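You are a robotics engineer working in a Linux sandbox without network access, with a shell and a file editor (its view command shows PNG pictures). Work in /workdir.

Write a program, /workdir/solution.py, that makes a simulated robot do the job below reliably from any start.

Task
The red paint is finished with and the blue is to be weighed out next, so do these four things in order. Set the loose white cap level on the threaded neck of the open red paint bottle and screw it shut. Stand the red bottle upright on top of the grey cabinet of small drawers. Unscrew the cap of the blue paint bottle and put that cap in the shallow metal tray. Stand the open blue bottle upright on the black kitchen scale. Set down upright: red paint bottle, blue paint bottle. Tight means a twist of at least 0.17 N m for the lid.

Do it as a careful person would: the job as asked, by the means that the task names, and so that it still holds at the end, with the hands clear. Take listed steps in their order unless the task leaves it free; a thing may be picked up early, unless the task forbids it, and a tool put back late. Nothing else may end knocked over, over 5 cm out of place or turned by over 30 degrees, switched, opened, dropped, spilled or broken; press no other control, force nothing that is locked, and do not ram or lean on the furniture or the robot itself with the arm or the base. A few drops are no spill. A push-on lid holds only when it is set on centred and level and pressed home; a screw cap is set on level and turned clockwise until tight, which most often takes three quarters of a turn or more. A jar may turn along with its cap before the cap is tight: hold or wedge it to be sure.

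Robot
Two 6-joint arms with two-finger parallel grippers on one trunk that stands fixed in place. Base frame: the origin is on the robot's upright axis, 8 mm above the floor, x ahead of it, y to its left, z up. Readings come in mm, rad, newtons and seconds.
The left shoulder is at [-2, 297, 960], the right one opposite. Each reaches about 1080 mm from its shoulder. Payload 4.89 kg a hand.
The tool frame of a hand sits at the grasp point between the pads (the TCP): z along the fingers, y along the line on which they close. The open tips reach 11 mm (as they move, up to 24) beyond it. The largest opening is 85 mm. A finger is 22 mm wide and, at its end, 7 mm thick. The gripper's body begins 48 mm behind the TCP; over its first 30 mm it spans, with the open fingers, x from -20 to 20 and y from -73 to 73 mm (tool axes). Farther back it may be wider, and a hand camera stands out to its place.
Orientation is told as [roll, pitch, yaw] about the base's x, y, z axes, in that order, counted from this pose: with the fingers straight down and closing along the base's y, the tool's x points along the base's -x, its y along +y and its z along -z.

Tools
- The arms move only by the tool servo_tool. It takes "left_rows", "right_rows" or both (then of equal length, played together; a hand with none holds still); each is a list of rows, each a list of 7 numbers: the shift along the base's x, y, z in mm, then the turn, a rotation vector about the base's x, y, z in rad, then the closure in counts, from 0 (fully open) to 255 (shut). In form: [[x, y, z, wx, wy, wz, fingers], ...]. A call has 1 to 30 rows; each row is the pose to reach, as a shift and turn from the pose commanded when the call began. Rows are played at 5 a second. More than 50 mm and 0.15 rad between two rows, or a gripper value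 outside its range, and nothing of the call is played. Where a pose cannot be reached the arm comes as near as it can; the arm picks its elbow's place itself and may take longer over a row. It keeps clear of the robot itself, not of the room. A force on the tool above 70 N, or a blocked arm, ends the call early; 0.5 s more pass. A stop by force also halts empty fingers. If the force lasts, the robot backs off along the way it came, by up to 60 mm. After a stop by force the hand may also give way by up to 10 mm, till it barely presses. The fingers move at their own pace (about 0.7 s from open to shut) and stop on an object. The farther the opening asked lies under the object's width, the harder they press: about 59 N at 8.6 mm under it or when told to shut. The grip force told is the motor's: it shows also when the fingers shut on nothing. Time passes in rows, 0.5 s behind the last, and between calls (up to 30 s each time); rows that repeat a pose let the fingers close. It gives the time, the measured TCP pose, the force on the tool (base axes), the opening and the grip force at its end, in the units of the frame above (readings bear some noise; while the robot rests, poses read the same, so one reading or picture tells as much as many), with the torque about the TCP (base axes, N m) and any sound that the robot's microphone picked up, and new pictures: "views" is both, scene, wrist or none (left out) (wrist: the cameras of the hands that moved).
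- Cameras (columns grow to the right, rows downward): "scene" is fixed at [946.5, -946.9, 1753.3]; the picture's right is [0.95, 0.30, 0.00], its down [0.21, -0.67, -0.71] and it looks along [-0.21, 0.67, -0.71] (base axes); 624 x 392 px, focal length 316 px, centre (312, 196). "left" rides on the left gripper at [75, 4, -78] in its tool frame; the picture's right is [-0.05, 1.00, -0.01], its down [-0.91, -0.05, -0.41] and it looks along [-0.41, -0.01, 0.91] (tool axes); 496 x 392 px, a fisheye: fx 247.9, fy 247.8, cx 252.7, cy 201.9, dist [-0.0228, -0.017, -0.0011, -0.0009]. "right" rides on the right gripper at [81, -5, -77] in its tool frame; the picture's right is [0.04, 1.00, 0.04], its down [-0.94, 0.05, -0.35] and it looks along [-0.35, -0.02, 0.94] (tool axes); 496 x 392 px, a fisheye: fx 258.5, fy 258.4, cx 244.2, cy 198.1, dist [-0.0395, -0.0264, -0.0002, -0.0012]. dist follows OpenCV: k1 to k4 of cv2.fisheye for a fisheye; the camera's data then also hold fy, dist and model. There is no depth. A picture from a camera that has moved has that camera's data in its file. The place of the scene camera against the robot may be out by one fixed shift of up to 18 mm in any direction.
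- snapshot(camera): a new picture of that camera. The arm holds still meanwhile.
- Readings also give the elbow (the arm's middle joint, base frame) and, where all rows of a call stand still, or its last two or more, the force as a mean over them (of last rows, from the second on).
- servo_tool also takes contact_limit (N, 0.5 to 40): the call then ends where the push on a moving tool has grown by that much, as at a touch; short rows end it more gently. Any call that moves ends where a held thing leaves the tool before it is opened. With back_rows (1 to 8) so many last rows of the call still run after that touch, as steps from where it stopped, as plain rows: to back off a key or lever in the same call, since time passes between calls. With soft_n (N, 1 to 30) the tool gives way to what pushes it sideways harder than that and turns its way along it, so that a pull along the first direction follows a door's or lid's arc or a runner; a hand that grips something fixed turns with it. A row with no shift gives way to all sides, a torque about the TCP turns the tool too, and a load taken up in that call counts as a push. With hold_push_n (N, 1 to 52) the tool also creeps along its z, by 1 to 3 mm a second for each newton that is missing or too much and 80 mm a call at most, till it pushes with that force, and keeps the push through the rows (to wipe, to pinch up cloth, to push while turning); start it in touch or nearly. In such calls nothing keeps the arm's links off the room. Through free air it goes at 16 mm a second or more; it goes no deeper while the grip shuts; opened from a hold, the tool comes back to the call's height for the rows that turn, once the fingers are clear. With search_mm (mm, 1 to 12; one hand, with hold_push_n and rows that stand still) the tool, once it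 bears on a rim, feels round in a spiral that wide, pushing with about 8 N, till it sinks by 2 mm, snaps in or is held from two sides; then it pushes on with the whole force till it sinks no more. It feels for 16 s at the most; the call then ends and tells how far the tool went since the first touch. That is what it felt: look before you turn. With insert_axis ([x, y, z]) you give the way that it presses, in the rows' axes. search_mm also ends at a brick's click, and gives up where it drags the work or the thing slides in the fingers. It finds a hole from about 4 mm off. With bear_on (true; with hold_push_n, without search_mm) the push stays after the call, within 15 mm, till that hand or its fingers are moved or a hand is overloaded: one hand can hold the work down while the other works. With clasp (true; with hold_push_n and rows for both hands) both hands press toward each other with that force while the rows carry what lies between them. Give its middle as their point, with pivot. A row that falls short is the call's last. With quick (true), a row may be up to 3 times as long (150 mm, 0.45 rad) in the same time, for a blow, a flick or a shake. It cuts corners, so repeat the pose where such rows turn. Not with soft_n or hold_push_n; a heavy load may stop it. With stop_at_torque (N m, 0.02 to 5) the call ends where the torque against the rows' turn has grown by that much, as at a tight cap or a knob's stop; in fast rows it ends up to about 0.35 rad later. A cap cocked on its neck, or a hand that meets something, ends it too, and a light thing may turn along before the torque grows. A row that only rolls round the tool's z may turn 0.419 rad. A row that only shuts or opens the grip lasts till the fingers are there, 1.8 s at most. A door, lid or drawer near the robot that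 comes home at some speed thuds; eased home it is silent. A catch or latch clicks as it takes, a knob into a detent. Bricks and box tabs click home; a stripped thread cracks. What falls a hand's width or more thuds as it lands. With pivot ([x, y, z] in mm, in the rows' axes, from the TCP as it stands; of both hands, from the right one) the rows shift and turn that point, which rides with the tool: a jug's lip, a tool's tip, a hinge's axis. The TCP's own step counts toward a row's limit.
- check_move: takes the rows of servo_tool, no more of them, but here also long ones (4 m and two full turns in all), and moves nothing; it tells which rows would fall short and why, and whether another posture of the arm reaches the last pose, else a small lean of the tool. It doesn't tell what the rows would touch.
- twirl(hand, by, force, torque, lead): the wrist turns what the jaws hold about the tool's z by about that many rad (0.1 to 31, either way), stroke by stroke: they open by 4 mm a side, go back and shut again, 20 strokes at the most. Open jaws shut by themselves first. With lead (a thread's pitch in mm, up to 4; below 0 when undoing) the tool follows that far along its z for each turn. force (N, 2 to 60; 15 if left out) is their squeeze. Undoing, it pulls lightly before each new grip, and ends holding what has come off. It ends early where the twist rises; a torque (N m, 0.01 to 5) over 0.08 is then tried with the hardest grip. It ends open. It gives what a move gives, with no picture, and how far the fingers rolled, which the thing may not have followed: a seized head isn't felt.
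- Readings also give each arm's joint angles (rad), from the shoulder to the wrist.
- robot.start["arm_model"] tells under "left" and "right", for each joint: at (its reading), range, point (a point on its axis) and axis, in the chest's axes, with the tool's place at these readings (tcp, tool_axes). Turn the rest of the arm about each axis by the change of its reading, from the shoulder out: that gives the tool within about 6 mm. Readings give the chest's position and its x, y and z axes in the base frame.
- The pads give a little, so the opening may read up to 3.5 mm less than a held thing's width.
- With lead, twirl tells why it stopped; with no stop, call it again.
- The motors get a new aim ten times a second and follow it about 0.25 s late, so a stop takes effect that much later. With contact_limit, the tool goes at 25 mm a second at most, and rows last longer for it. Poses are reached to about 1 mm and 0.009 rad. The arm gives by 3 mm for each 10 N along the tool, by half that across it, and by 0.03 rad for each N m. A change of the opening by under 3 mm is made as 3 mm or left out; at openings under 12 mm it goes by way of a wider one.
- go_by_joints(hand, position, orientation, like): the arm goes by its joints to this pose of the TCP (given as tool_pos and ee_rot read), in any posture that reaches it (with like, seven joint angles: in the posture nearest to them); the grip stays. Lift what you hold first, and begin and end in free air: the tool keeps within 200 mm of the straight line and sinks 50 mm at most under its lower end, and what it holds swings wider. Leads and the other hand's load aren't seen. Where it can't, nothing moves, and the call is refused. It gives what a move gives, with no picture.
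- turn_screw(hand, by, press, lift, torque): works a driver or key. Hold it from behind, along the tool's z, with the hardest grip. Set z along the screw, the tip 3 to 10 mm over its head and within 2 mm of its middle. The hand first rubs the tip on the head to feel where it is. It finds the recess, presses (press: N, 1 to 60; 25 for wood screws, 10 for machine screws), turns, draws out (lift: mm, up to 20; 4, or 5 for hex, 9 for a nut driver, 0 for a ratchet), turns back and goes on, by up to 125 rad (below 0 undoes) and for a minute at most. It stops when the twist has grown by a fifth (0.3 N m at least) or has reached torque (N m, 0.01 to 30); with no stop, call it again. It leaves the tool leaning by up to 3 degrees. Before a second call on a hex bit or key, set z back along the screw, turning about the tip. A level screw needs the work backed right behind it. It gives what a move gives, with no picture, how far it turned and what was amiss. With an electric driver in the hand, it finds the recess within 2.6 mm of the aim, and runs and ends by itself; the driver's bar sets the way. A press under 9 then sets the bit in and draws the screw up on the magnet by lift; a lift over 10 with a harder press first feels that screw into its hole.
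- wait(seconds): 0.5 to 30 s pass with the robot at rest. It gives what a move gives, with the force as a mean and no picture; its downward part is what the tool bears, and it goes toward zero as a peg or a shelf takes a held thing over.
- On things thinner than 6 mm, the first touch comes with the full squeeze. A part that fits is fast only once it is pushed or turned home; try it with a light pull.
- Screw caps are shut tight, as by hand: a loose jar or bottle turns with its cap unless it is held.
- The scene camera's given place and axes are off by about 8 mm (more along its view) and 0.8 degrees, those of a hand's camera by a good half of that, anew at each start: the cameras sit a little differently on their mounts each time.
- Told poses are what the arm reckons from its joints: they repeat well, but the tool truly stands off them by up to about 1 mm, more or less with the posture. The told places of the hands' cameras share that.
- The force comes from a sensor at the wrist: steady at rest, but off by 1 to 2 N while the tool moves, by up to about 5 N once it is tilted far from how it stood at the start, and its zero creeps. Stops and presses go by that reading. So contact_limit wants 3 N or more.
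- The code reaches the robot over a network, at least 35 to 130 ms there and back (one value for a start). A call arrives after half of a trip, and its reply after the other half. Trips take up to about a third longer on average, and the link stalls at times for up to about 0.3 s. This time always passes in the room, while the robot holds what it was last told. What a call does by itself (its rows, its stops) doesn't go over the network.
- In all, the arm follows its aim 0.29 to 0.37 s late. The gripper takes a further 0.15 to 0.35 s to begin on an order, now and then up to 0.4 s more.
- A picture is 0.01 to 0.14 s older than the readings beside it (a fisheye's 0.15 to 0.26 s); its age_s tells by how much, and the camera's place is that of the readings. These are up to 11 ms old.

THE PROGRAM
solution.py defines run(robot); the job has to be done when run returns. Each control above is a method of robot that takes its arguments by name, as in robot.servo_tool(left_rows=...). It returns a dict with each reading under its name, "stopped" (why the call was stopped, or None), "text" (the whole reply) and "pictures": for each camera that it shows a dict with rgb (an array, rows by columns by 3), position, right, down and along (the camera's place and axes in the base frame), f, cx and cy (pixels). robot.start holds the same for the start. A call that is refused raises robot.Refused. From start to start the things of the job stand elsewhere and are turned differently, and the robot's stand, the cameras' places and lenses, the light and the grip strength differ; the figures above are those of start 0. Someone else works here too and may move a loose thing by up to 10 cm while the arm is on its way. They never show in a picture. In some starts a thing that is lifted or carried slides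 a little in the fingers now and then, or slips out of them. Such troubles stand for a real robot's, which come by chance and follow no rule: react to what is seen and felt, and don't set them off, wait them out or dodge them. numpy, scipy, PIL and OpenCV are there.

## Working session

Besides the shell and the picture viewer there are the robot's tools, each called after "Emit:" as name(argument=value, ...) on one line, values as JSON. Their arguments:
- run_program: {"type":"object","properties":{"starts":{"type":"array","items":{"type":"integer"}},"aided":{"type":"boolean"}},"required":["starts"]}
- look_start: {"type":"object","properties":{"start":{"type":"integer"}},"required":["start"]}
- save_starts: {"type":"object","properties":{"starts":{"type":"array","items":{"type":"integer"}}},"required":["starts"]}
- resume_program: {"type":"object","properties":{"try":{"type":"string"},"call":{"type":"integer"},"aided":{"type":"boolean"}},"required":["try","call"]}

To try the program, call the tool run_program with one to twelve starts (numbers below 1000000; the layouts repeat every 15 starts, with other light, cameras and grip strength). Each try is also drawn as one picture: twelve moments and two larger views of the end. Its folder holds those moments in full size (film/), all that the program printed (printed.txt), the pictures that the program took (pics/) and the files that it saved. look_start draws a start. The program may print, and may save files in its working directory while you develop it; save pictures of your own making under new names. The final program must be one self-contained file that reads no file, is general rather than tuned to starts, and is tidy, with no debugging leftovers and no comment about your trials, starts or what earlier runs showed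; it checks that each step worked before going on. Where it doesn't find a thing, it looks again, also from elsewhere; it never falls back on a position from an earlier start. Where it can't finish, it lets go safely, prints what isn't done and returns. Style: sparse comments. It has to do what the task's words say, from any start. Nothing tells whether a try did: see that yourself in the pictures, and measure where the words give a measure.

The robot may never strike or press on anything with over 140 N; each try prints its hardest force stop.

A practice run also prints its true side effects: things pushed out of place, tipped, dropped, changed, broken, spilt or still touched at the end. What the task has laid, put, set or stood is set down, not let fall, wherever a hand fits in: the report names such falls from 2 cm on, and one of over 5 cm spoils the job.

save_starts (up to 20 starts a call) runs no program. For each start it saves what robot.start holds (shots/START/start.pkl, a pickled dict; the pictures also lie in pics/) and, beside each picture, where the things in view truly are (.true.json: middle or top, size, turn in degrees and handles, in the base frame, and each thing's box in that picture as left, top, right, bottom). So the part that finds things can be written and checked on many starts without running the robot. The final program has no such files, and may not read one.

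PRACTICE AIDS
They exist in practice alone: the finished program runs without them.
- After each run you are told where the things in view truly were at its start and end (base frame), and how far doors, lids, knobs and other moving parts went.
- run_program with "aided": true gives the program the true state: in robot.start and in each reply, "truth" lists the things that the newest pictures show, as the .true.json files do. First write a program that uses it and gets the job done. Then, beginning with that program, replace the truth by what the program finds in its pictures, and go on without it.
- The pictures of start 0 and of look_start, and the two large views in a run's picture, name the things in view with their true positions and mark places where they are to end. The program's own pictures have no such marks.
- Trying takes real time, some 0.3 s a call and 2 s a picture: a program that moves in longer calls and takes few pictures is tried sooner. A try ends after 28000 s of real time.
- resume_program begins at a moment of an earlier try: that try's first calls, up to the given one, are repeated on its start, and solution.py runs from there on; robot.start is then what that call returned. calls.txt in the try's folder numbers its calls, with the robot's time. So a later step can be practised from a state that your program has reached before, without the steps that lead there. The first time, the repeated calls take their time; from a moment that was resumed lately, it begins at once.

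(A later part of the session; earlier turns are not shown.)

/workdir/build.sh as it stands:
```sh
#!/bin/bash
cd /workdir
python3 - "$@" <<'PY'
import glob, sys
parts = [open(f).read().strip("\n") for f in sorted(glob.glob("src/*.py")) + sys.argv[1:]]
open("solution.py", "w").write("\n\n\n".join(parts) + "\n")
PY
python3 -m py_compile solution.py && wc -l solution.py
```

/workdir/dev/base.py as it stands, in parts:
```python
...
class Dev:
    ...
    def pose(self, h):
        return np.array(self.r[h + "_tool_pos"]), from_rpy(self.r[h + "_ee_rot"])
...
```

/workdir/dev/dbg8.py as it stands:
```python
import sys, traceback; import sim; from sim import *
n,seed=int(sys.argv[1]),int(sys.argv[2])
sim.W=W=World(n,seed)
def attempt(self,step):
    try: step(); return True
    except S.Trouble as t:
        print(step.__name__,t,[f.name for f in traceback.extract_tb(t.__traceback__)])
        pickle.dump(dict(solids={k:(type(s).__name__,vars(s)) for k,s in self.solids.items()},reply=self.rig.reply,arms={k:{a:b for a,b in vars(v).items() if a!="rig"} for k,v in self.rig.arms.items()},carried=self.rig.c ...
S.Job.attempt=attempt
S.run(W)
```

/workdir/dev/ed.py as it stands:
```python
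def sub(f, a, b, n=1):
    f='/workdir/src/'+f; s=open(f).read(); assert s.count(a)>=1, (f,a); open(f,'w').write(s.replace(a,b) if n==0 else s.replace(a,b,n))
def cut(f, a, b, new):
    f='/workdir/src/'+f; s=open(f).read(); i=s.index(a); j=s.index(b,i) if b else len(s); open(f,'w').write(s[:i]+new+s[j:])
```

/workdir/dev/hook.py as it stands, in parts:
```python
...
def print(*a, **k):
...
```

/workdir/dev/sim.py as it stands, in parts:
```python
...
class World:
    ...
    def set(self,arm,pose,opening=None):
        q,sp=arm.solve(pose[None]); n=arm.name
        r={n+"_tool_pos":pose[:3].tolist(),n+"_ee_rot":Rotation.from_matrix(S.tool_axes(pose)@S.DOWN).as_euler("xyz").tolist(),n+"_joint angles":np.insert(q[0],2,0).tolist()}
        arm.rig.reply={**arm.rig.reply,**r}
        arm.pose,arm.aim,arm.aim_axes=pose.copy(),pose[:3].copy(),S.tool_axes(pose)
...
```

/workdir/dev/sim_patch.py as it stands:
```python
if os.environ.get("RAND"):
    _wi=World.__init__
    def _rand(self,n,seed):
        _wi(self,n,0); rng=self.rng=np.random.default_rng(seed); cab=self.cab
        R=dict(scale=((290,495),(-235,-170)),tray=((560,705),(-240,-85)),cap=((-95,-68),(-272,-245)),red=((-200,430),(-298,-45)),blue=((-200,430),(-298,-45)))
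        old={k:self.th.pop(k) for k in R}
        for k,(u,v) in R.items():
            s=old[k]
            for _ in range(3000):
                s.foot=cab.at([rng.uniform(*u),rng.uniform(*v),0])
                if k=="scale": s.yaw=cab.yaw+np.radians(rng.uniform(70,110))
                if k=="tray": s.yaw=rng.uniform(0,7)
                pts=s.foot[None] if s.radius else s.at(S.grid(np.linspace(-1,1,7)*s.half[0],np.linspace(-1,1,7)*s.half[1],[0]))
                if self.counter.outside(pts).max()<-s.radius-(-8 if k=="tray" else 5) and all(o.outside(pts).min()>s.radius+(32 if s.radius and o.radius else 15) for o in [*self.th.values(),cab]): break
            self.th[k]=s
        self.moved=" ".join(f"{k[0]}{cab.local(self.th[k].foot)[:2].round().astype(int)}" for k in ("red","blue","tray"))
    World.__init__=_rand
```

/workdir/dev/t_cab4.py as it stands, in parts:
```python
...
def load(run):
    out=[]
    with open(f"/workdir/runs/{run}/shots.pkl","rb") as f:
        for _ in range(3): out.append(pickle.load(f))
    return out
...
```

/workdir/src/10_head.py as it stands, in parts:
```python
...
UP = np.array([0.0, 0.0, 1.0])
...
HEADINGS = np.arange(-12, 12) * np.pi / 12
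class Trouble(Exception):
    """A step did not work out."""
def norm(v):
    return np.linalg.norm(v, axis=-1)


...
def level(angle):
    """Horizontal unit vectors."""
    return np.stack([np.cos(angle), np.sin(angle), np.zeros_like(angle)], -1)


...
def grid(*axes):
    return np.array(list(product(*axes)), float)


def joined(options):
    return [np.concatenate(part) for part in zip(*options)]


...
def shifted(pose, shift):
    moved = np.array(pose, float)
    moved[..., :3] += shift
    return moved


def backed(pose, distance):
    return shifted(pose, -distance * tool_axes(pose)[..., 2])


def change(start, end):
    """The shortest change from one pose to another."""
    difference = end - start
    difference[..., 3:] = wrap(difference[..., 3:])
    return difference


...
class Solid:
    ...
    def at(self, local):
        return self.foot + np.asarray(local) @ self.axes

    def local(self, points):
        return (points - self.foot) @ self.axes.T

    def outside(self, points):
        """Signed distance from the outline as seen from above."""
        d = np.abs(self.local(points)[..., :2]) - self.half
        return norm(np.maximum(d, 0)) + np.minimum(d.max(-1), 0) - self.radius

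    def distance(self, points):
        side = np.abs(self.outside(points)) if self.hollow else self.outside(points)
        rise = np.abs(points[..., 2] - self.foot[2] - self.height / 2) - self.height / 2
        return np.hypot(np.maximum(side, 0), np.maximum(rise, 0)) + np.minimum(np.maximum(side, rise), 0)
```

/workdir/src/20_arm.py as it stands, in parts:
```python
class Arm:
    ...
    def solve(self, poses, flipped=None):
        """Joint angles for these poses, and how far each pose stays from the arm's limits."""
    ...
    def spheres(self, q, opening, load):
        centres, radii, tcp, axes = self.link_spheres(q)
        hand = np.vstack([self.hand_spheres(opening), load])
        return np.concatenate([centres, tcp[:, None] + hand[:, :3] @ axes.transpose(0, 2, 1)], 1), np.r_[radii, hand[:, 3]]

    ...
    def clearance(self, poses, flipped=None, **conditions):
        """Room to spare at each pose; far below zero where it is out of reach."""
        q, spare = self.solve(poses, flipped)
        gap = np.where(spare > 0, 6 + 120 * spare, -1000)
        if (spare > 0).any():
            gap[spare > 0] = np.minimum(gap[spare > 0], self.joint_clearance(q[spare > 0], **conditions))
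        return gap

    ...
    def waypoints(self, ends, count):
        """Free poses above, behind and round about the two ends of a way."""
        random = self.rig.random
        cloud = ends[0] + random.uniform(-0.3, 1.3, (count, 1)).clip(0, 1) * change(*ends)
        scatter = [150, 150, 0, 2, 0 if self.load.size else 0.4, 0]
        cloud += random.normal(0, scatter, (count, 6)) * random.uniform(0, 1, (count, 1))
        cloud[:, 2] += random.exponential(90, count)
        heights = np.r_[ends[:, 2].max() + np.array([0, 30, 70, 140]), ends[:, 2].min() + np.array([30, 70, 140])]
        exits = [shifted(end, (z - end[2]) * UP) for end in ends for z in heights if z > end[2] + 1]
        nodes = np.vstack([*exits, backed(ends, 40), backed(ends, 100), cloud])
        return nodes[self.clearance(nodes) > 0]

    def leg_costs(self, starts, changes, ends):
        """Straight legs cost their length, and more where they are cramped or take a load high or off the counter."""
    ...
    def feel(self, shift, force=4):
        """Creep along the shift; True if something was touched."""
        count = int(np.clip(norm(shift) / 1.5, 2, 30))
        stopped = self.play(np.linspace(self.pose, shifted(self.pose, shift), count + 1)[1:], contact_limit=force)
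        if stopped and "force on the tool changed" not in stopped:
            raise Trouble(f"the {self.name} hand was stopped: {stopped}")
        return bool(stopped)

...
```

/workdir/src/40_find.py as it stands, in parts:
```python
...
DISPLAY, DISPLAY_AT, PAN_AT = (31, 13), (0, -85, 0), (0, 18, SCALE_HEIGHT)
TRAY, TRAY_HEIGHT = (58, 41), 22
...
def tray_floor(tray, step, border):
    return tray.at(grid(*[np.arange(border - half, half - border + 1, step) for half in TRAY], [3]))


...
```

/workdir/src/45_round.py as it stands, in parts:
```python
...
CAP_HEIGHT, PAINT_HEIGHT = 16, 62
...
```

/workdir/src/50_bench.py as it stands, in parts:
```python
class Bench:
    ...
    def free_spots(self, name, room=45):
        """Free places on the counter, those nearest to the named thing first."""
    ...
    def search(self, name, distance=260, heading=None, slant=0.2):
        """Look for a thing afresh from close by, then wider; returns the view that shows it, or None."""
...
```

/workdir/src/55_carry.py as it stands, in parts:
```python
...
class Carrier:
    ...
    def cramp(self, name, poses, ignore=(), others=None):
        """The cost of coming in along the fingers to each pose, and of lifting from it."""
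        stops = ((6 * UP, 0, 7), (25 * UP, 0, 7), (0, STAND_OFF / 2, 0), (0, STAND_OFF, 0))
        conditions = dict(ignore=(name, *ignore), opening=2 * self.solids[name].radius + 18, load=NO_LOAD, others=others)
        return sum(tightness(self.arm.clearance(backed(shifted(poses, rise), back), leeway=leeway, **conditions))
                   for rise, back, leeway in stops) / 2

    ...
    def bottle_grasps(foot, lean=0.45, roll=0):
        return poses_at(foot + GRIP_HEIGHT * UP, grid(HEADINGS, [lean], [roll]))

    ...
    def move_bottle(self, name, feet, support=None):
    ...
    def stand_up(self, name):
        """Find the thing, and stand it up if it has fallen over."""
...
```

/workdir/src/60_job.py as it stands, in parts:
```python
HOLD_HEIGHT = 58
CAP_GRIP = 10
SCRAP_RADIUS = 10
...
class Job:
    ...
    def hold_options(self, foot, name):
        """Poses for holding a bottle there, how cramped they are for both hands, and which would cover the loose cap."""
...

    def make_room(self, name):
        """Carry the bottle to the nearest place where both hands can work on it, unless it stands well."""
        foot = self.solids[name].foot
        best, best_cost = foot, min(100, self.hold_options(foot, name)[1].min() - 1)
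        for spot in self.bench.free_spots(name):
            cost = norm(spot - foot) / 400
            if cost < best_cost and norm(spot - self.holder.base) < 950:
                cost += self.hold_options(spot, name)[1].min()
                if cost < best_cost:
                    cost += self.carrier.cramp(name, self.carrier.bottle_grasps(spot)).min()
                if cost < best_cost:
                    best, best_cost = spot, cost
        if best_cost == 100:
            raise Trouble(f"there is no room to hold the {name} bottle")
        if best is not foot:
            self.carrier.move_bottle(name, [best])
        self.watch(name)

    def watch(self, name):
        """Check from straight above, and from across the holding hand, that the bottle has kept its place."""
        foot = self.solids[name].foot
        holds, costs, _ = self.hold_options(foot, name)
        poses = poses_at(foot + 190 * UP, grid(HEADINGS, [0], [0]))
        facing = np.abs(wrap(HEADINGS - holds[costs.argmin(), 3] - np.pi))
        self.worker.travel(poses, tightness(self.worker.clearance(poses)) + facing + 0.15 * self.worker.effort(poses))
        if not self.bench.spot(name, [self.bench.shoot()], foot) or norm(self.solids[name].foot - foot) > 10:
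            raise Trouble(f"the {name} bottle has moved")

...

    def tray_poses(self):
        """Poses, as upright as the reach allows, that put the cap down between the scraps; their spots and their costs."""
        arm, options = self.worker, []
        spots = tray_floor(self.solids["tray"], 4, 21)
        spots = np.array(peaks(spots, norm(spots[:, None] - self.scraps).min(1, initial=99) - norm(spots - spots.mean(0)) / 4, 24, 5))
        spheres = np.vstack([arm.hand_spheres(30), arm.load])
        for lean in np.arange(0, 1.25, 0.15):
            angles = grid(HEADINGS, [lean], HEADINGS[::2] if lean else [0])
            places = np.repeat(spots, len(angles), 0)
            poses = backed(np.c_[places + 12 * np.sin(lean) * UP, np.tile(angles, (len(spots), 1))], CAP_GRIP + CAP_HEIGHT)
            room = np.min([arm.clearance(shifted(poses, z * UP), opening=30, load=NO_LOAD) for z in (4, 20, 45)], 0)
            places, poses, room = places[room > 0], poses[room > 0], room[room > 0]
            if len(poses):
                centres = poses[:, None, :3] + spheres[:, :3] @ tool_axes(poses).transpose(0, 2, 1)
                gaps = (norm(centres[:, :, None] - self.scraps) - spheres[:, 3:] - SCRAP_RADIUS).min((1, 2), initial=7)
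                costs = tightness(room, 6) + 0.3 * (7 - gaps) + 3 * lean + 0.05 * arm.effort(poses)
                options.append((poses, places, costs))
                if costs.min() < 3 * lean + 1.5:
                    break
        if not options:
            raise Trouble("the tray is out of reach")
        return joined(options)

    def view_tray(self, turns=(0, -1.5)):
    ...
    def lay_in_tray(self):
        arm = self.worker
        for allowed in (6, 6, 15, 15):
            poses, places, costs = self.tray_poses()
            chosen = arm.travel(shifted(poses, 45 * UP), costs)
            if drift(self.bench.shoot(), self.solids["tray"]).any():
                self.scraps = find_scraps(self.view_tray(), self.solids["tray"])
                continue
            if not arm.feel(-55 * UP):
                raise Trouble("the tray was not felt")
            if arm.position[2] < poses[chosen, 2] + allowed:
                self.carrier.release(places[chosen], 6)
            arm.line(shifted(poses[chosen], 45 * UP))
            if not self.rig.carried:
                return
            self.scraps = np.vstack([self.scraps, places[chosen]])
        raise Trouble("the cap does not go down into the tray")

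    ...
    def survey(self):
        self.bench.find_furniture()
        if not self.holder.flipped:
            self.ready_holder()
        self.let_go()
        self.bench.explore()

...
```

```bash
cd /workdir/dev && cat > st.py <<'E'
import sys, traceback; import sim; from sim import *
def restore(n,seed):
    sim.W=W=World(n,seed); d=pickle.load(open(f"/tmp/st{seed}.pkl","rb"))
    job=S.Job(W); job.rig.reply=d["reply"]; job.rig.carried=d["carried"]; job.scraps=d["scraps"]
    for k,(c,v) in d["solids"].items(): job.solids[k]=getattr(S,c)(**v)
    for k,v in d["arms"].items(): vars(job.rig.arms[k]).update(v)
    return job
def gaps(arm,pose,**kw):
    q,sp=arm.solve(pose[None]); c,r=arm.spheres(q,kw.get("opening",arm.opening),kw.get("load",arm.load))
    return q[0],sp[0].round(3),{k:(round(float((s.distance(c[0,3:])-r[3:]).min()-s.margin)),int((s.distance(c[0,3:])-r[3:]).argmin()+3)) for k,s in arm.rig.solids.items() if (s.distance(c[0,3:])-r[3:]).min()-s.margin<40}
E
cat > dbg9.py <<'E'
from st import *
job=restore(6,6001); a=job.worker
print(a.pose,a.clearance(a.pose[None]),gaps(a,a.pose))
for p in (S.backed(a.pose,10),S.backed(a.pose,40),S.backed(a.pose,100),S.shifted(a.pose,30*UP)): print(a.clearance(p[None]),gaps(a,p), a.leg_costs(a.pose[None],(p-a.pose)[None],np.array([a.pose,p])))
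job=restore(9,9003); a=job.worker; tray=job.solids["tray"]
print(norm((tray.foot-a.base)[:2]))
for border in (21,15):
  spots=S.tray_floor(tray,6,border); spots=spots[np.argsort(norm(spots-a.base))[:3]]
  print(norm((spots-a.base)[:,:2]))
  for lean in np.arange(0.9,1.6,0.15):
    for z in (0,15,30):
        angles=S.grid(S.HEADINGS,[lean],S.HEADINGS[::2]); places=np.repeat(spots,len(angles),0)
        poses=S.backed(np.c_[places+(12*np.sin(lean)+z)*UP,np.tile(angles,(len(spots),1))],26)
        room=a.clearance(S.shifted(poses,4*UP),opening=30,load=S.NO_LOAD); i=room.argmax()
        if room[i]>-500: print(border,round(lean,2),z,room[i].round(),poses[i,3:],gaps(a,S.shifted(poses[i],4*UP),opening=30,load=S.NO_LOAD)[1:])
E
RAND=1 python3 dbg9.py
```

```text
[1106.85 -383.68  866.56    6.02    0.9    -3.14] [6.18] (array([-0.06,  1.37,  0.47,  2.73,  1.73, -3.01]), np.float64(0.001), {'tray': (36, 19), 'cap': (31, 30)})
[6.32] (array([-0.05,  1.33,  0.54,  2.76,  1.73, -3.01]), np.float64(0.003), {'cap': (39, 30)}) [40.]
[6.77] (array([-0.05,  1.22,  0.72,  2.83,  1.74, -3.01]), np.float64(0.006), {}) [70.]
[7.75] (array([-0.04,  1.05,  0.98,  2.91,  1.75, -3.  ]), np.float64(0.015), {}) [130.]
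[6.18] (array([-0.06,  1.33,  0.47,  2.69,  1.73, -3.01]), np.float64(0.001), {}) [60.]
1095.04234611612
[1072.39 1073.44 1074.53]
21 0.9 0 -7.0 [ 0.    0.9  -3.14] (np.float64(0.029), {'counter': (11, 19), 'scale': (7, 44), 'tray': (-7, 31)})
21 0.9 15 5.0 [ 0.    0.9  -3.14] (np.float64(0.029), {'counter': (26, 19), 'scale': (22, 44), 'tray': (5, 30)})
21 0.9 30 17.0 [ 0.26  0.9  -3.14] (np.float64(0.25), {'scale': (37, 44), 'tray': (17, 30)})
21 1.05 0 -8.0 [0.26 1.05 2.62] (np.float64(0.071), {'counter': (2, 19), 'scale': (-4, 44), 'tray': (-8, 19)})
21 1.05 15 2.0 [ 0.26  1.05 -3.14] (np.float64(0.189), {'counter': (25, 19), 'scale': (7, 44), 'tray': (2, 30)})
21 1.05 30 16.0 [ 0.26  1.05 -3.14] (np.float64(0.189), {'scale': (22, 44), 'tray': (16, 30)})
21 1.2 0 -12.0 [0.26 1.2  2.09] (np.float64(0.269), {'counter': (-12, 28), 'scale': (-6, 44), 'tray': (-9, 21)})
21 1.2 15 -6.0 [ 0.26  1.2  -3.14] (np.float64(0.12), {'counter': (0, 16), 'scale': (-6, 44), 'tray': (0, 19)})
21 1.2 30 7.0 [0.26 1.2  2.62] (np.float64(0.153), {'counter': (9, 16), 'scale': (9, 16), 'tray': (7, 20)})
21 1.35 0 -22.0 [ 0.26  1.35 -3.14] (np.float64(0.027), {'counter': (-16, 16), 'scale': (-22, 45), 'tray': (-9, 31)})
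21 1.35 15 -16.0 [0.26 1.35 2.09] (np.float64(0.118), {'counter': (-16, 16), 'scale': (-6, 44), 'tray': (-11, 21)})
21 1.35 30 -14.0 [ 0.26  1.35 -3.14] (np.float64(0.027), {'counter': (-14, 16), 'scale': (-8, 45), 'tray': (14, 19)})
21 1.5 15 -58.0 [ 0.    1.5  -2.62] (np.float64(0.045), {'counter': (-58, 16), 'scale': (-33, 39), 'tray': (-6, 31)})
21 1.5 30 -58.0 [ 0.    1.5  -2.62] (np.float64(0.119), {'counter': (-58, 16), 'scale': (-33, 17), 'tray': (3, 31)})
[1065.46 1066.49 1067.54]
15 0.9 0 -4.0 [0.26 0.9  2.62] (np.float64(0.003), {'counter': (4, 19), 'scale': (11, 44), 'tray': (-4, 19)})
15 0.9 15 2.0 [ 0.    0.9  -3.14] (np.float64(0.042), {'counter': (26, 19), 'scale': (22, 44), 'tray': (2, 30)})
15 0.9 30 16.0 [-0.52  0.9  -3.14] (np.float64(0.122), {'scale': (37, 44), 'tray': (16, 19)})
15 1.05 0 -4.0 [0.26 1.05 2.62] (np.float64(0.066), {'counter': (2, 19), 'scale': (-4, 44), 'tray': (-4, 19)})
15 1.05 15 1.0 [ 0.    1.05 -3.14] (np.float64(0.013), {'counter': (25, 19), 'scale': (4, 16), 'tray': (1, 30)})
15 1.05 30 16.0 [-0.52  1.05 -3.14] (np.float64(0.083), {'scale': (16, 16), 'tray': (16, 19)})
15 1.2 0 -12.0 [0.26 1.2  2.09] (np.float64(0.334), {'counter': (-12, 28), 'scale': (-6, 44), 'tray': (-8, 20)})
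15 1.2 15 -5.0 [0.26 1.2  2.62] (np.float64(0.145), {'counter': (5, 16), 'scale': (-5, 44), 'tray': (-5, 19)})
15 1.2 30 10.0 [ 0.52  1.2  -3.14] (np.float64(0.034), {'counter': (31, 44), 'scale': (20, 44), 'tray': (15, 30)})
15 1.35 0 -25.0 [ 0.26  1.35 -3.14] (np.float64(0.029), {'counter': (-15, 44), 'scale': (-25, 45), 'tray': (-8, 30)})
15 1.35 15 -11.0 [0.26 1.35 2.09] (np.float64(0.217), {'counter': (-11, 28), 'scale': (-6, 44), 'tray': (-10, 20)})
15 1.35 30 -6.0 [ 0.26  1.35 -2.62] (np.float64(0.253), {'counter': (-6, 16), 'scale': (-5, 39), 'tray': (5, 30)})
15 1.5 0 -50.0 [ 0.    1.5  -2.62] (np.float64(0.105), {'counter': (-50, 16), 'scale': (-36, 41), 'tray': (-8, 31)})
15 1.5 15 -50.0 [ 0.    1.5  -2.62] (np.float64(0.17), {'counter': (-50, 16), 'scale': (-33, 39), 'tray': (-8, 31)})
15 1.5 30 -50.0 [ 0.    1.5  -2.62] (np.float64(0.221), {'counter': (-50, 16), 'scale': (-25, 17), 'tray': (2, 31)})
```

```bash
cd /workdir && python3 - <<'E'
import sys; sys.path.insert(0,'dev')
from ed import *
sub('20_arm.py','''0 if self.load.size else 0.4, 0]''','''0 if self.load.size else 0.4, 0.6 * abs(change(*ends)[5])]''')
sub('60_job.py','''    def tray_poses(self):''','''    def tray_poses(self, rise=0):''')
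sub('60_job.py','''places + 12 * np.sin(lean) * UP, np.tile(angles, (len(spots), 1))], CAP_GRIP + CAP_HEIGHT)
''','''places, np.tile(angles, (len(spots), 1))], CAP_GRIP + CAP_HEIGHT)
            poses[:, 2] += rise + 12 * np.sin(lean)
''')
sub('60_job.py','''        if not options:
            raise Trouble("the tray is out of reach")
        return joined(options)
''','''        if not options and rise > TRAY_HEIGHT:
            raise Trouble("the tray is out of reach")
        return joined(options) if options else self.tray_poses(rise + 8)
''')
sub('60_job.py','''            if not arm.feel(-55 * UP):
''','''            if not (arm.feel(-55 * UP) or arm.feel(-25 * UP)):
''')
E
cd dev; export OMP_NUM_THREADS=1; RAND=1 python3 dbg8.py 6 6001 & RAND=1 python3 dbg8.py 9 9003; wait; (RAND=1 python3 sim.py all 4,5,6,7,8,9,10,11 > /tmp/rand.txt 2>&1 &) 
```

```text
Done.
Done.
```

```bash
cd /workdir && cat src/45_round.py
```

```text
# Bodies of revolution: (from height, radius, to height, radius, shade); a shade of 0 is background.
BOTTLE = [(0, 16.5, 10, 17.3, 1), (10, 17.3, 30, 17.3, 0), (30, 17.3, 54, 17.3, 0), (54, 17.3, 71, 17.3, 1),
          (71, 17.3, 82, 8.7, 1), (82, 8.7, 98, 8.7, 1)]
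CAPPED_BOTTLE = BOTTLE[:-1] + [(83, 12, 102, 12, 0)]
CAP = [(0, 12, 16, 12, 1), (16, 12, 16, 12, 2)]
CAP_HEIGHT, PAINT_HEIGHT = 16, 62


@dataclass(eq=False)
class Round(Solid):
    """A bottle or a cap; up is where its own top points."""
    up: np.ndarray = field(default_factory=UP.copy)
    quality: float = 0.0
    colour: complex = 0
    capped: bool = False

    @classmethod
    def posed(cls, shape, base, up, **traits):
        length, radius = shape[-1][2], np.ceil(max(part[1] for part in shape))
        middle = base + length / 2 * up
        if up[2]:
            return cls(middle - length / 2 * UP, length, radius=radius, up=up, **traits)
        return cls(middle - radius * UP, 2 * radius, (max(length / 2 - radius, 2), 0), bearing(up), radius, up=up, **traits)

    @property
    def hue(self):
        return np.degrees(np.angle(self.colour))

    def unlike(self, other):
        """The difference of hue; sightings of one bottle stay below 1."""
        return abs(np.degrees(np.angle(self.colour / other.colour))) / 14


def circle(axis):
    return level(np.arange(32) * np.pi / 16)[:, :2] @ np.linalg.svd(axis[None])[2][1:]


def rings(shape, foot, axis):
    ring = circle(axis)
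    return np.array([np.vstack([foot + low * axis + a * ring, foot + high * axis + b * ring]) for low, a, high, b, _ in shape])


def likeness(view, image, shape, foot, axis, border):
    """A function that tells how much of the image round this place a body at a nearby place explains."""
    outline = view.project(rings(shape, foot, axis)).reshape(-1, 2)
    pad = max(4, border * view.focal[0] / norm(foot + shape[-1][2] / 2 * axis - view.position))
    low = np.maximum(outline.min(0) - pad, 0).astype(int)
    high = np.minimum(outline.max(0) + pad, image.shape[1::-1]).astype(int)
    if (high - low).min() < 6:
        return lambda *place: 0.0
    window = np.s_[low[1]:high[1], low[0]:high[0]]
    near = np.zeros(image[window].shape[:2], np.uint8)
    hull = cv2.convexHull(np.int32(outline - low))
    cv2.polylines(cv2.fillConvexPoly(near, hull, 1), [hull], True, 1, int(2 * pad))
    used = (near > 0) & (view.depth[window] > norm(foot - view.position))
    if used.sum() < max(30, 0.3 * near.sum()):
        return lambda *place: 0.0
    y, x = np.divide(np.nonzero(used), np.array(used.shape)[:, None])
    ground = np.linalg.qr(np.stack([np.ones_like(x), x, y], -1))[0]
    values = cv2.GaussianBlur(image[window], None, 0.7)[used].reshape(len(x), -1)
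    values = values - ground @ (ground.T @ values)
    zoom = int(np.clip(400 / (high - low).max(), 2, 6))

    def explained(foot, axis):
        canvas = np.zeros(np.multiply(used.shape, zoom), np.uint8)
        corners = np.int32(((view.project(rings(shape, foot, axis)) - low + 0.5) * zoom - 0.5) * 16)
        eye = (view.position - foot) @ axis
        for i in np.argsort([-abs(eye - (part[0] + part[2]) / 2) for part in shape]):
            cv2.fillConvexPoly(canvas, cv2.convexHull(corners[i]), shape[i][4], shift=4)
        layers = [cv2.resize(np.float32(canvas == shade + 1), used.shape[::-1], interpolation=cv2.INTER_AREA)
                  for shade in range(max(part[4] for part in shape))]
        layers = np.stack([cv2.GaussianBlur(layer, None, 1.0)[used] for layer in layers], -1)
        layers = layers - ground @ (ground.T @ layers)
        return ((layers @ np.linalg.lstsq(layers, values, rcond=None)[0]) ** 2).sum() / ((values ** 2).sum() + 1e-9)
    return explained


def fit_round(view, image, shape, place, spreads, border=8):
    """Fit the parameters of place(), which gives a body's foot and axis, to the image."""
    def misfit(parameters):
        return -judge(*place(parameters))

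    spreads = np.array(spreads, float)
    judge = likeness(view, image, shape, *place(0 * spreads), border + spreads[0])
    best = min(grid(*[np.linspace(-1, 1, 5 if len(spreads) < 3 else 3)] * len(spreads)) * spreads, key=misfit)
    for scale in (0.4, 0.1):
        judge = likeness(view, image, shape, *place(best), border)
        simplex = best + np.vstack([0 * spreads, np.diag(spreads * scale)])
        fit = minimize(misfit, best, method="Nelder-Mead",
                       options=dict(initial_simplex=simplex, xatol=0.05, fatol=1e-3, maxfev=60 * len(spreads)))
        best = fit.x
    return (*place(best), -fit.fun)


def shows(view, points, solids):
    """True if the view sees all the points, past the robot and the solids."""
    points = np.atleast_2d(points)
    way = view.position - points
    sight = points + np.arange(10, 420, 10)[:, None, None] * way / np.maximum(norm(way), 420)[:, None]
    return np.isfinite(view.read(view.shade, points)).all() and all(solid.distance(sight).min() > 0 for solid in solids)


def paint_map(view, colour):
    """Where the picture has this colour, with the glints filled in."""
    own = view.chroma @ [1, 1j] / colour
    paint = np.float32(np.clip(own.real - 1.5 * np.abs(own.imag), 0.25, 0.8))
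    return cv2.morphologyEx(paint, cv2.MORPH_CLOSE, cv2.getStructuringElement(cv2.MORPH_ELLIPSE, (5, 5)))


def stood(foot):
    return lambda shift: (foot + [*shift, 0], UP)


def laid(place, height):
    """Places for a lying body whose axis passes [x, y, z] at this height above its base, and points along the yaw."""
    def near(shift):
        up = level(place[3] + shift[2] / 25)
        return place[:3] + [*shift[:2], 0] - height * up, up
    return near


def nearest_clear(views, points, solids):
    clear = [view for view in views if shows(view, points, solids)]
    return sorted(clear, key=lambda view: norm(view.position - points.mean(0)))


def fit_bottle(views, colour, capped, place, spreads):
    """Fit a bottle in each view; it loses in quality as far as the views disagree."""
    shape = CAPPED_BOTTLE if capped else BOTTLE
    bases, ups, qualities = map(np.array, zip(*(fit_round(view, paint_map(view, colour), shape, place, spreads) for view in views)))
    quality = qualities.mean() - max(0, norm(np.ptp(bases, axis=0)) - 12) / 60
    return Round.posed(shape, bases.mean(0), unit(ups.sum(0)), quality=quality, colour=colour, capped=capped)


def find_bottles(views, feet, solids):
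    """The paint bottles that stand on these feet, the clearest first."""
    core = grid([-5, 5], [-5, 5], [-7, 0, 7])
    ring = 32 * level(np.arange(8) * np.pi / 4)

    def colour(view, points):
        return view.read(view.chroma, points[..., None, :] + core).mean(-2) @ [1, 1j]

    def contrast(view, points):
        inner = colour(view, points)
        outer = seen_mean(view.read(view.chroma, points + ring[:, None])) @ [1, 1j]
        return np.abs(inner) - np.maximum(0, np.real(outer * np.exp(-1j * np.angle(inner))))

    def paint(views, point):
        return max((np.nan_to_num(colour(view, point)) for view in views), key=abs, default=0)

    fits, points = [], feet + PAINT_HEIGHT * UP
    for point in peaks(points, seen_mean([contrast(view, points) for view in views]), 10, 30):
        clear = nearest_clear(views, point + core, solids)[:2]
        for capped in (False, True) if abs(paint(clear, point)) > 0.14 else ():
            bottle = fit_bottle(clear, paint(clear, point), capped, stood(point - PAINT_HEIGHT * UP), (10, 10))
            bottle.colour = max(bottle.colour, paint(clear, bottle.foot + PAINT_HEIGHT * UP), key=abs)
            fits.append((bottle, clear[0].position))
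    bottles = []
    for bottle, eye in sorted(fits, key=lambda fit: -fit[0].quality):
        sight = bottle.foot + PAINT_HEIGHT * UP - eye
        if bottle.quality > 0.72 and all(norm(np.cross(other.foot - bottle.foot, sight)) > 20 * norm(sight) for other in bottles):
            bottles.append(bottle)
    return bottles


def find_lying_bottle(views, feet, solids, known):
    """The best fit of a known bottle on its side; its quality tells whether to believe it."""
    maps = [paint_map(view, known.colour) for view in views]
    painted = [grid([-6, 0, 8], [-8, 8], [0]), grid([-60], [-8, 8], [0])]
    bare = [grid([-45, -33, -21], [-6, 6], [10]), grid([-60, 0, 25], [-26, 26], [0])]

    def paint(points):
        return seen_mean([view.read(image, points) for view, image in zip(views, maps)])

    def score(places):
        return sum(sign * paint(placed(part, places)).mean(-1) for sign, parts in ((1, painted), (-1, bare)) for part in parts)

    points = feet + 17.5 * UP
    points = points[np.argsort(-paint(points))[:400]]
    places = np.c_[np.repeat(points, len(HEADINGS), 0), np.tile(HEADINGS, len(points))]
    fits = [replace(known, quality=0)]
    for place in peaks(places, scored(score, places), 3, 25):
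        clear = nearest_clear(views, place[None, :3], solids)[:2]
        if clear:
            fits.append(fit_bottle(clear, known.colour, known.capped, laid(place, 64), (5, 5, 5)))
    return max(fits, key=lambda fit: fit.quality)


def round_spots(views, feet, radius, height, blur):
    """The feet above which a small ring shows best."""
    rim = radius * level(HEADINGS[::2]) + height * UP
    model = np.stack([rim, rim + level(HEADINGS[::2] + np.pi / 2)], 1)

    def score(feet):
        return seen_mean([view.edge_match(feet[:, None, None] + model, blur).mean(-1) for view in views])

    return peaks(feet, scored(score, feet), 10, 18)


def ring_shade(view, middle, axis, radius):
    return view.read(view.shade, middle + radius * circle(axis)).mean(-1)


def find_cap(views, feet, solids):
    """The loose cap, standing on its mouth, or None."""
    caps = []
    for spot in round_spots(views, feet, 12, CAP_HEIGHT, 1.2):
        for view in nearest_clear(views, spot + CAP_HEIGHT * UP + 12 * circle(UP), solids)[:1]:
            foot, _, quality = fit_round(view, view.shade, CAP, stood(spot), (8, 8), 5)
            inner, outer = (ring_shade(view, foot + CAP_HEIGHT * UP, UP, radius) for radius in (7, 16))
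            contrast = np.median(np.nan_to_num(inner - outer))
            quality -= 0.27 * min(contrast, 1)
            if contrast > 0 and quality > 0.6:
                caps.append(Round.posed(CAP, foot, UP, margin=3, quality=quality))
    return max(caps, key=lambda cap: cap.quality, default=None)


def cap_outline(view, middles, axes):
    """The five stretches of edge that caps with these middles and axes show to the view."""
    sight = unit(view.position - middles)[:, None, None]
    axes = axes[:, None, None] * np.copysign(1, (sight * axes[:, None, None]).sum(-1, keepdims=True))
    side = unit(np.cross(axes, sight) + 1e-6)
    front, k = np.cross(side, axes), np.linspace(-1, 1, 7)[:, None]
    angles = np.array([k, k + np.pi, k, 0 * k + np.pi / 2, 0 * k - np.pi / 2])
    heights = np.array([0 * k + 8, 0 * k + 8, 0 * k - 8, 5 * k, 5 * k])
    outward = np.cos(angles) * front + np.sin(angles) * side
    points = middles[:, None, None] + heights * axes + 12 * outward
    return np.stack([points, points + np.cross(np.where(np.abs(heights) < 8, sight, axes), outward)], -2)


def cap_score(views, lying, blur):
    def score(places):
        axes = level(places[:, 3]) if lying else np.tile(UP, (len(places), 1))
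        return evenly(seen_mean([view.edge_match(cap_outline(view, places[:, :3], axes), blur) for view in views]))
    return score


def toward_top(view, middle, axis):
    """The evidence that the axis points to a cap's top. Its mouth shows as a bright rim round a darker inside."""
    facing = axis @ unit(view.position - middle)
    rim, inside = (ring_shade(view, middle + np.copysign(8, facing) * axis, axis, radius) for radius in (10.6, 7.5))
    return np.nan_to_num(facing * (0.1 - np.mean(rim - inside))) * (abs(facing) > 0.35)


def find_fallen_cap(views, feet, solids, known):
    """The loose cap, whichever way it lies, or None. On the dark, glinting scale it has to show more clearly."""
    caps, nearest = [], min(norm(feet - view.position).min() for view in views)
    for spot in round_spots(views, feet, 11, 13, np.clip(600 / nearest, 1.3, 4)):
        clear = nearest_clear(views, spot + 12 * UP + 7 * circle(UP), solids)[:3]
        for lying, yaw in [(False, 0), *product([True], HEADINGS[:12:3])] if clear else []:
            place, _ = climb(cap_score(clear, lying, 1.5), np.r_[spot + (12 if lying else 8) * UP, yaw], (3, 3, 0, 0), 1)
            place, quality = climb(cap_score(clear, lying, 0.7), place, (1.5, 1.5, 0, 0.15 * lying))
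            middle, axis = place[:3], level(place[3]) if lying else UP
            body, ground = (seen_mean([ring_shade(view, middle, view.position - middle, radius) for view in clear]) for radius in (9, 17))
            quality += min(0, np.median(body - ground) / 2) - 0.27 * (spot[2] > feet[:, 2].min() + 5)
            if quality > 0.23:
                up = axis * np.copysign(1, sum(toward_top(view, middle, axis) for view in clear) + 0.25 * lying * axis @ known.up)
                caps.append(Round.posed(CAP, middle - 8 * up, up, margin=3, quality=quality))
    return max(caps, key=lambda cap: cap.quality - min(0.06, norm(cap.foot - known.foot) / 2000), default=None)
```

```bash
cd /workdir && python3 - <<'E'
import glob,re,collections,numpy as np
first=collections.defaultdict(list)
for f in sorted(glob.glob("runs/*/log.txt")):
    n=int(re.search(r"start(\d+)",f).group(1)); seen={}
    if f.split("/")[1][:3] in ("020","021","025"): continue
    for l in open(f):
        m=re.match(r"\s+truth (red paint bottle|blue paint bottle|lid0|scrap tray|kitchen scale) \[(.*?)\]",l)
        if m and m.group(1) not in seen: seen[m.group(1)]=np.array(m.group(2).split(),float)
    for k,v in seen.items(): first[n%15,k].append((f.split("/")[1],v))
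for key,l in sorted(first.items()):
    P=np.array([v for _,v in l]); d=np.linalg.norm(P-np.median(P,0),axis=1)
    if d.max()>5: print(key,[(a,v.tolist()) for a,v in l])
print(len(glob.glob("runs/*/log.txt")))
E
grep -c "slipped" runs/0{22,23,27,30}*/log.txt | grep -v ":0"; grep -h "truth held" runs/030*/log.txt | awk '{$1=$1};1' | sort | uniq -c | sort -rn | awk '{print}' | grep -v "tilt 0" | grep -v lid | head -20
```

```text
runs/022_start23/log.txt:1
      1 truth held red paint bottle [ 9. -0. 21.] tilt 1
      1 truth held red paint bottle [ 9. -0. 20.] tilt 1
      1 truth held red paint bottle [ 7. 1. 16.] tilt 1
      1 truth held blue paint bottle [10. 0. 22.] tilt 1Traceback (most recent call last):
  File "<stdin>", line 8, in <module>
ValueError: could not convert string to float: '566.0,'
```

```bash
cd /workdir && python3 - <<'E'
import glob,re,collections,numpy as np
first=collections.defaultdict(list)
for f in sorted(glob.glob("runs/*/log.txt")):
    n=int(re.search(r"start(\d+)",f).group(1)); seen={}
    if f.split("/")[1][:3] in ("020","021","025"): continue
    for l in open(f):
        m=re.match(r"\s+truth (red paint bottle|blue paint bottle|lid0|scrap tray|kitchen scale) \[(.*?)\]",l)
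        if m and m.group(1) not in seen: seen[m.group(1)]=np.array(m.group(2).replace(","," ").split(),float)
    for k,v in seen.items(): first[n%15,k].append((f.split("/")[1],v))
for key,l in sorted(first.items()):
    P=np.array([v for _,v in l]); d=np.linalg.norm(P-np.median(P,0),axis=1)
    if d.max()>5: print(key,[(a,v.tolist()) for a,v in l])
print(len(glob.glob("runs/*/log.txt")))
E
grep -n -B8 -A3 "slipped" runs/022_start23/log.txt | cut -c1-190 | head -40; grep -n -B8 -A1 "slipped" runs/017_start5/log.txt | cut -c1-190 | head -14
```

```text
(5, 'red paint bottle') [('017_start5', [527.0, -699.0, 855.0]), ('018_start5', [527.0, -699.0, 855.0]), ('019_start5', [525.0, -646.0, 824.0]), ('023_start35', [527.0, -699.0, 855.0]), ('027_start50', [527.0, -699.0, 855.0]), ('030_start65', [527.0, -699.0, 855.0])]
60
220-149 t464 weigh_blue>move_bottle>pick>shoot r 1  [ 586 -140  958] w 53.7 gf 0 
221-    spot blue True [ 597.2 -182.7  793.8] 0.78
222-150 t467 weigh_blue>move_bottle>pick>reach_in>line r 6  [ 591 -160  908] w 53.7 gf 0 
223-151 t473 weigh_blue>move_bottle>pick>reach_in>feel r 30  [ 597 -183  859] w 53.7 gf 0 
224-152 t476 weigh_blue>move_bottle>pick>grip r 1  [ 597 -183  859] w 34.3 gf 30 
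225-153 t477 weigh_blue>move_bottle>pick>lift>line r 3  [ 597 -183  877] w 34.3 gf 30 
226-154 t480 weigh_blue>move_bottle>put>travel r 14  [ 705 -339  923] w 24.5 gf 0 STOP stopped in row 8 (right hand): the held thing left the tool; the commanded pose is now the measured one
227-    truth blue paint bottle [ 650. -259.  842.] tilt 0
228:PRINT weigh_blue: the load has slipped out of the fingers
229-155 t481 recover>grip r 1  [ 705 -340  923] w 43.9 gf 0 
230-156 t483 recover>line r 7  [ 703 -309  986] w 43.9 gf 0 
231-157 t484 recover>let_go>travel l 1  [ 390  440 1151] w 70.4 gf 0 
```

```bash
cd /workdir && cat > dev/shove.py <<'E'
_SH = {}


def _shove(bench, name, tag):
    """Dev only: as if the thing had been elsewhere when last seen."""
    if not _SH:
        _SH.update(rng=np.random.default_rng(int(abs(bench.rig.robot.start["right_tool_pos"][0]) * 10)), done=set())
    if (name, tag) in _SH["done"]:
        return np.zeros(3)
    _SH["done"].add((name, tag))
    rng, s = _SH["rng"], bench.solids[name]
    if rng.random() > 0.6:
        return np.zeros(3)
    for _ in range(300):
        d = rng.uniform(15, 100) * level(rng.uniform(0, 7))
        t = replace(s, foot=s.foot + d)
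        pts = t.foot[None] if s.radius else t.at(grid(np.linspace(-1, 1, 7) * s.half[0], np.linspace(-1, 1, 7) * s.half[1], [0]))
        if bench.solids["counter"].outside(pts).max() < -s.radius - 10 and all(o.outside(pts).min() > s.radius + 25 for k, o in bench.solids.items() if k not in (name, "counter")) \
                and norm((t.foot - bench.arm.base)[:2]) < 1080:
            s.foot = t.foot
            s.yaw += rng.uniform(-0.3, 0.3) * (not s.radius)
            print(f"SHOVED: {name} {tag} {norm(d):.0f}")
            return d
    return np.zeros(3)


def _wrap(cls, method, what):
    old = getattr(cls, method)

    def new(self, *a, **k):
        name = what or a[0]
        if method == "move_bottle":
            if len(a) > 2:
                _shove(self.bench, "scale", method)
                a = (a[0], [a[2].at(PAN_AT)], a[2])
        else:
            _shove(self.bench, name, method)
        return old(self, *a, **k)
    setattr(cls, method, new)


for _c, _m, _w in ((Job, "make_room", None), (Job, "hold", None), (Carrier, "pick", None), (Job, "lay_in_tray", "tray"), (Carrier, "move_bottle", None)):
    _wrap(_c, _m, _w)
E
./build.sh dev/hook.py dev/shove.py; sleep 560; cat /tmp/rand.txt
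```

```text
1821 solution.py
```

```bash
for i in $(seq 57); do [ -s /tmp/rand.txt ] && break; sleep 10; done; cut -c1-300 /tmp/rand.txt
```

```text
13 seed 13005 r[ -29 -172] b[-176 -247] t[ 685 -112] rows 1275 carry 331 out -77 cpu 31 cap_red: the left hand has no clear way | Not done: screwing the cap on the red bottle; standing the red bottle on the cabinet; putting the blue bottle'
2 seed 2010 r[  32 -249] b[-138 -274] t[ 595 -107] rows 451 carry 0 out 0 cpu 4 cap_red: there is no room to hold the red bottle | Not done: screwing the cap on the red bottle; standing the red bottle on the cabinet; putting the blue bottle'
2 seed 2011 r[ -79 -152] b[-166 -257] t[ 661 -100] rows 525 carry 0 out 0 cpu 10 cap_red: there is no room to hold the red bottle | Not done: screwing the cap on the red bottle; standing the red bottle on the cabinet; putting the blue bottle'
10 seed 10011 r[ 205 -129] b[-132 -239] t[ 591 -155] rows 1223 carry 221 out -64 cpu 28 cap_red: the left hand has no clear way | Not done: screwing the cap on the red bottle; standing the red bottle on the cabinet; putting the blue bottle'
108 of 112 clean
```

```bash
cd /workdir/dev && cat > dbg10.py <<'E'
import sys, traceback; import sim; from sim import *
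def spot(job,name):
    foot=job.solids[name].foot
    best,best_cost=foot,min(100,job.hold_options(foot,name)[1].min()-1)
    for s in job.bench.free_spots(name):
        cost=norm(s-foot)/400
        if cost<best_cost and norm(s-job.holder.base)<950:
            cost+=job.hold_options(s,name)[1].min()
            if cost<best_cost: cost+=job.carrier.cramp(name,job.carrier.bottle_grasps(s)).min()
            if cost<best_cost: best,best_cost=s,cost
    return sim.W.cab.local(best)[:2].round(),round(float(best_cost),1)
def one(a):
    n,seed=a
    sim.W=W=World.__new__(World)
    (World.__init__ if seed else sim._wi)(W,n,seed)
    job=S.Job(W); job.survey()
    r=spot(job,"red"); blue=job.solids.pop("blue"); r2=spot(job,"red"); job.solids["blue"]=blue
    del job.solids["red"],job.solids["cap"]
    return a,r,r2,spot(job,"blue")
from multiprocessing import Pool
for r in Pool(2).imap(one,[(13,13005),(2,2010),(2,2011),(10,10011)]+[(n,0) for n in D]): print(*r)
E
export OMP_NUM_THREADS=1; RAND=1 python3 dbg10.py | sed 's/array//g' | tr -s ' '
```

```text
(13, 13005) (([ -16., -227.]), 4.4) (([-141., -229.]), 0.3) (([-176., -247.]), -1.0)
(2, 2010) (([ 32., -249.]), 100.0) (([ 32., -249.]), -0.1) (([-138., -274.]), -1.0)
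(2, 2011) (([ -79., -152.]), 100.0) (([-134., -222.]), 0.2) (([-166., -257.]), -1.0)
(10, 10011) (([ 8., -249.]), 5.7) (([-142., -226.]), 0.9) (([-132., -239.]), -1.0)
(0, 0) (([-160., -219.]), 0.2) (([-160., -219.]), 0.2) (([ 24., -222.]), -1.0)
(1, 0) (([-136., -228.]), 0.3) (([-136., -228.]), 0.3) (([ 214., -226.]), 0.7)
(2, 0) (([ 57., -240.]), -0.1) (([ 57., -240.]), -0.1) (([ -33., -246.]), 0.3)
(3, 0) (([ 181., -273.]), -0.1) (([ 181., -273.]), -0.1) (([ 32., -222.]), 0.2)
(4, 0) (([ 121., -245.]), -0.1) (([ 121., -245.]), -0.1) (([ 135., -225.]), 0.2)
(5, 0) (([-165., -225.]), 1.1) (([-165., -225.]), 1.1) (([ 10., -250.]), 0.4)
(6, 0) (([ 7., -249.]), 1.3) (([ 168., -221.]), 0.1) (([ 96., -265.]), -1.0)
(7, 0) (([-140., -226.]), 0.1) (([-140., -226.]), 0.1) (([ -40., -226.]), 0.2)
(8, 0) (([ 144., -294.]), -0.1) (([ 144., -294.]), -0.1) (([ 83., -249.]), 0.2)
(9, 0) (([-136., -223.]), 0.9) (([-136., -223.]), 0.9) (([ 39., -224.]), 0.1)
(10, 0) (([-167., -226.]), 0.2) (([-167., -226.]), 0.2) (([ -12., -211.]), -0.0)
(11, 0) (([-142., -221.]), 0.9) (([-142., -221.]), 0.9) (([ 232., -206.]), -0.8)
(13, 0) (([-166., -229.]), 0.7) (([-166., -229.]), 0.7) (([ -91., -228.]), 0.1)
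(14, 0) (([ 158., -234.]), -0.1) (([ 158., -234.]), -0.1) (([ 86., -231.]), 0.3)
```

```bash
cd /workdir && python3 - <<'E'
import sys; sys.path.insert(0,'dev')
from ed import *
cut('60_job.py','    def make_room(','    def watch(','''    def work_spot(self, name):
        """The nearest place where both hands can work on the bottle, and its cost."""
        foot = self.solids[name].foot
        best, best_cost = foot, min(100, self.hold_options(foot, name)[1].min() - 1)
        for spot in self.bench.free_spots(name):
            cost = norm(spot - foot) / 400
            if cost < best_cost and norm(spot - self.holder.base) < HOLD_REACH:
                cost += self.hold_options(spot, name)[1].min()
                if cost < best_cost:
                    cost += self.carrier.cramp(name, self.carrier.bottle_grasps(spot)).min()
                if cost < best_cost:
                    best, best_cost = spot, cost
        return best, best_cost

    def make_room(self, name):
        """Carry the bottle to its work spot, after the blue one if that stands in the way."""
        spot, cost = self.work_spot(name)
        if cost > 2.5 and name != "blue" and norm(self.solids["blue"].foot - self.holder.base) < HOLD_REACH:
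            spots = self.bench.free_spots("blue")
            self.carrier.stand_up("blue")
            self.carrier.move_bottle("blue", spots[norm(spots - self.holder.base) > HOLD_REACH + 20][:40:4])
            spot, cost = self.work_spot(name)
        if cost == 100:
            raise Trouble(f"there is no room to hold the {name} bottle")
        if norm(spot - self.solids[name].foot) > 0:
            self.carrier.move_bottle(name, [spot])
        self.watch(name)

''')
sub('60_job.py','HOLD_HEIGHT = 58\n','HOLD_HEIGHT, HOLD_REACH = 58, 950\n')
E
cd dev; export OMP_NUM_THREADS=1 RAND=1; (python3 dbg8.py 13 13005; python3 dbg8.py 2 2010) & (python3 dbg8.py 2 2011; python3 dbg8.py 10 10011); wait; cd ..; ./build.sh dev/hook.py dev/shove.py
```

```text
Done.
Done.
Done.
Done.
1831 solution.py
```

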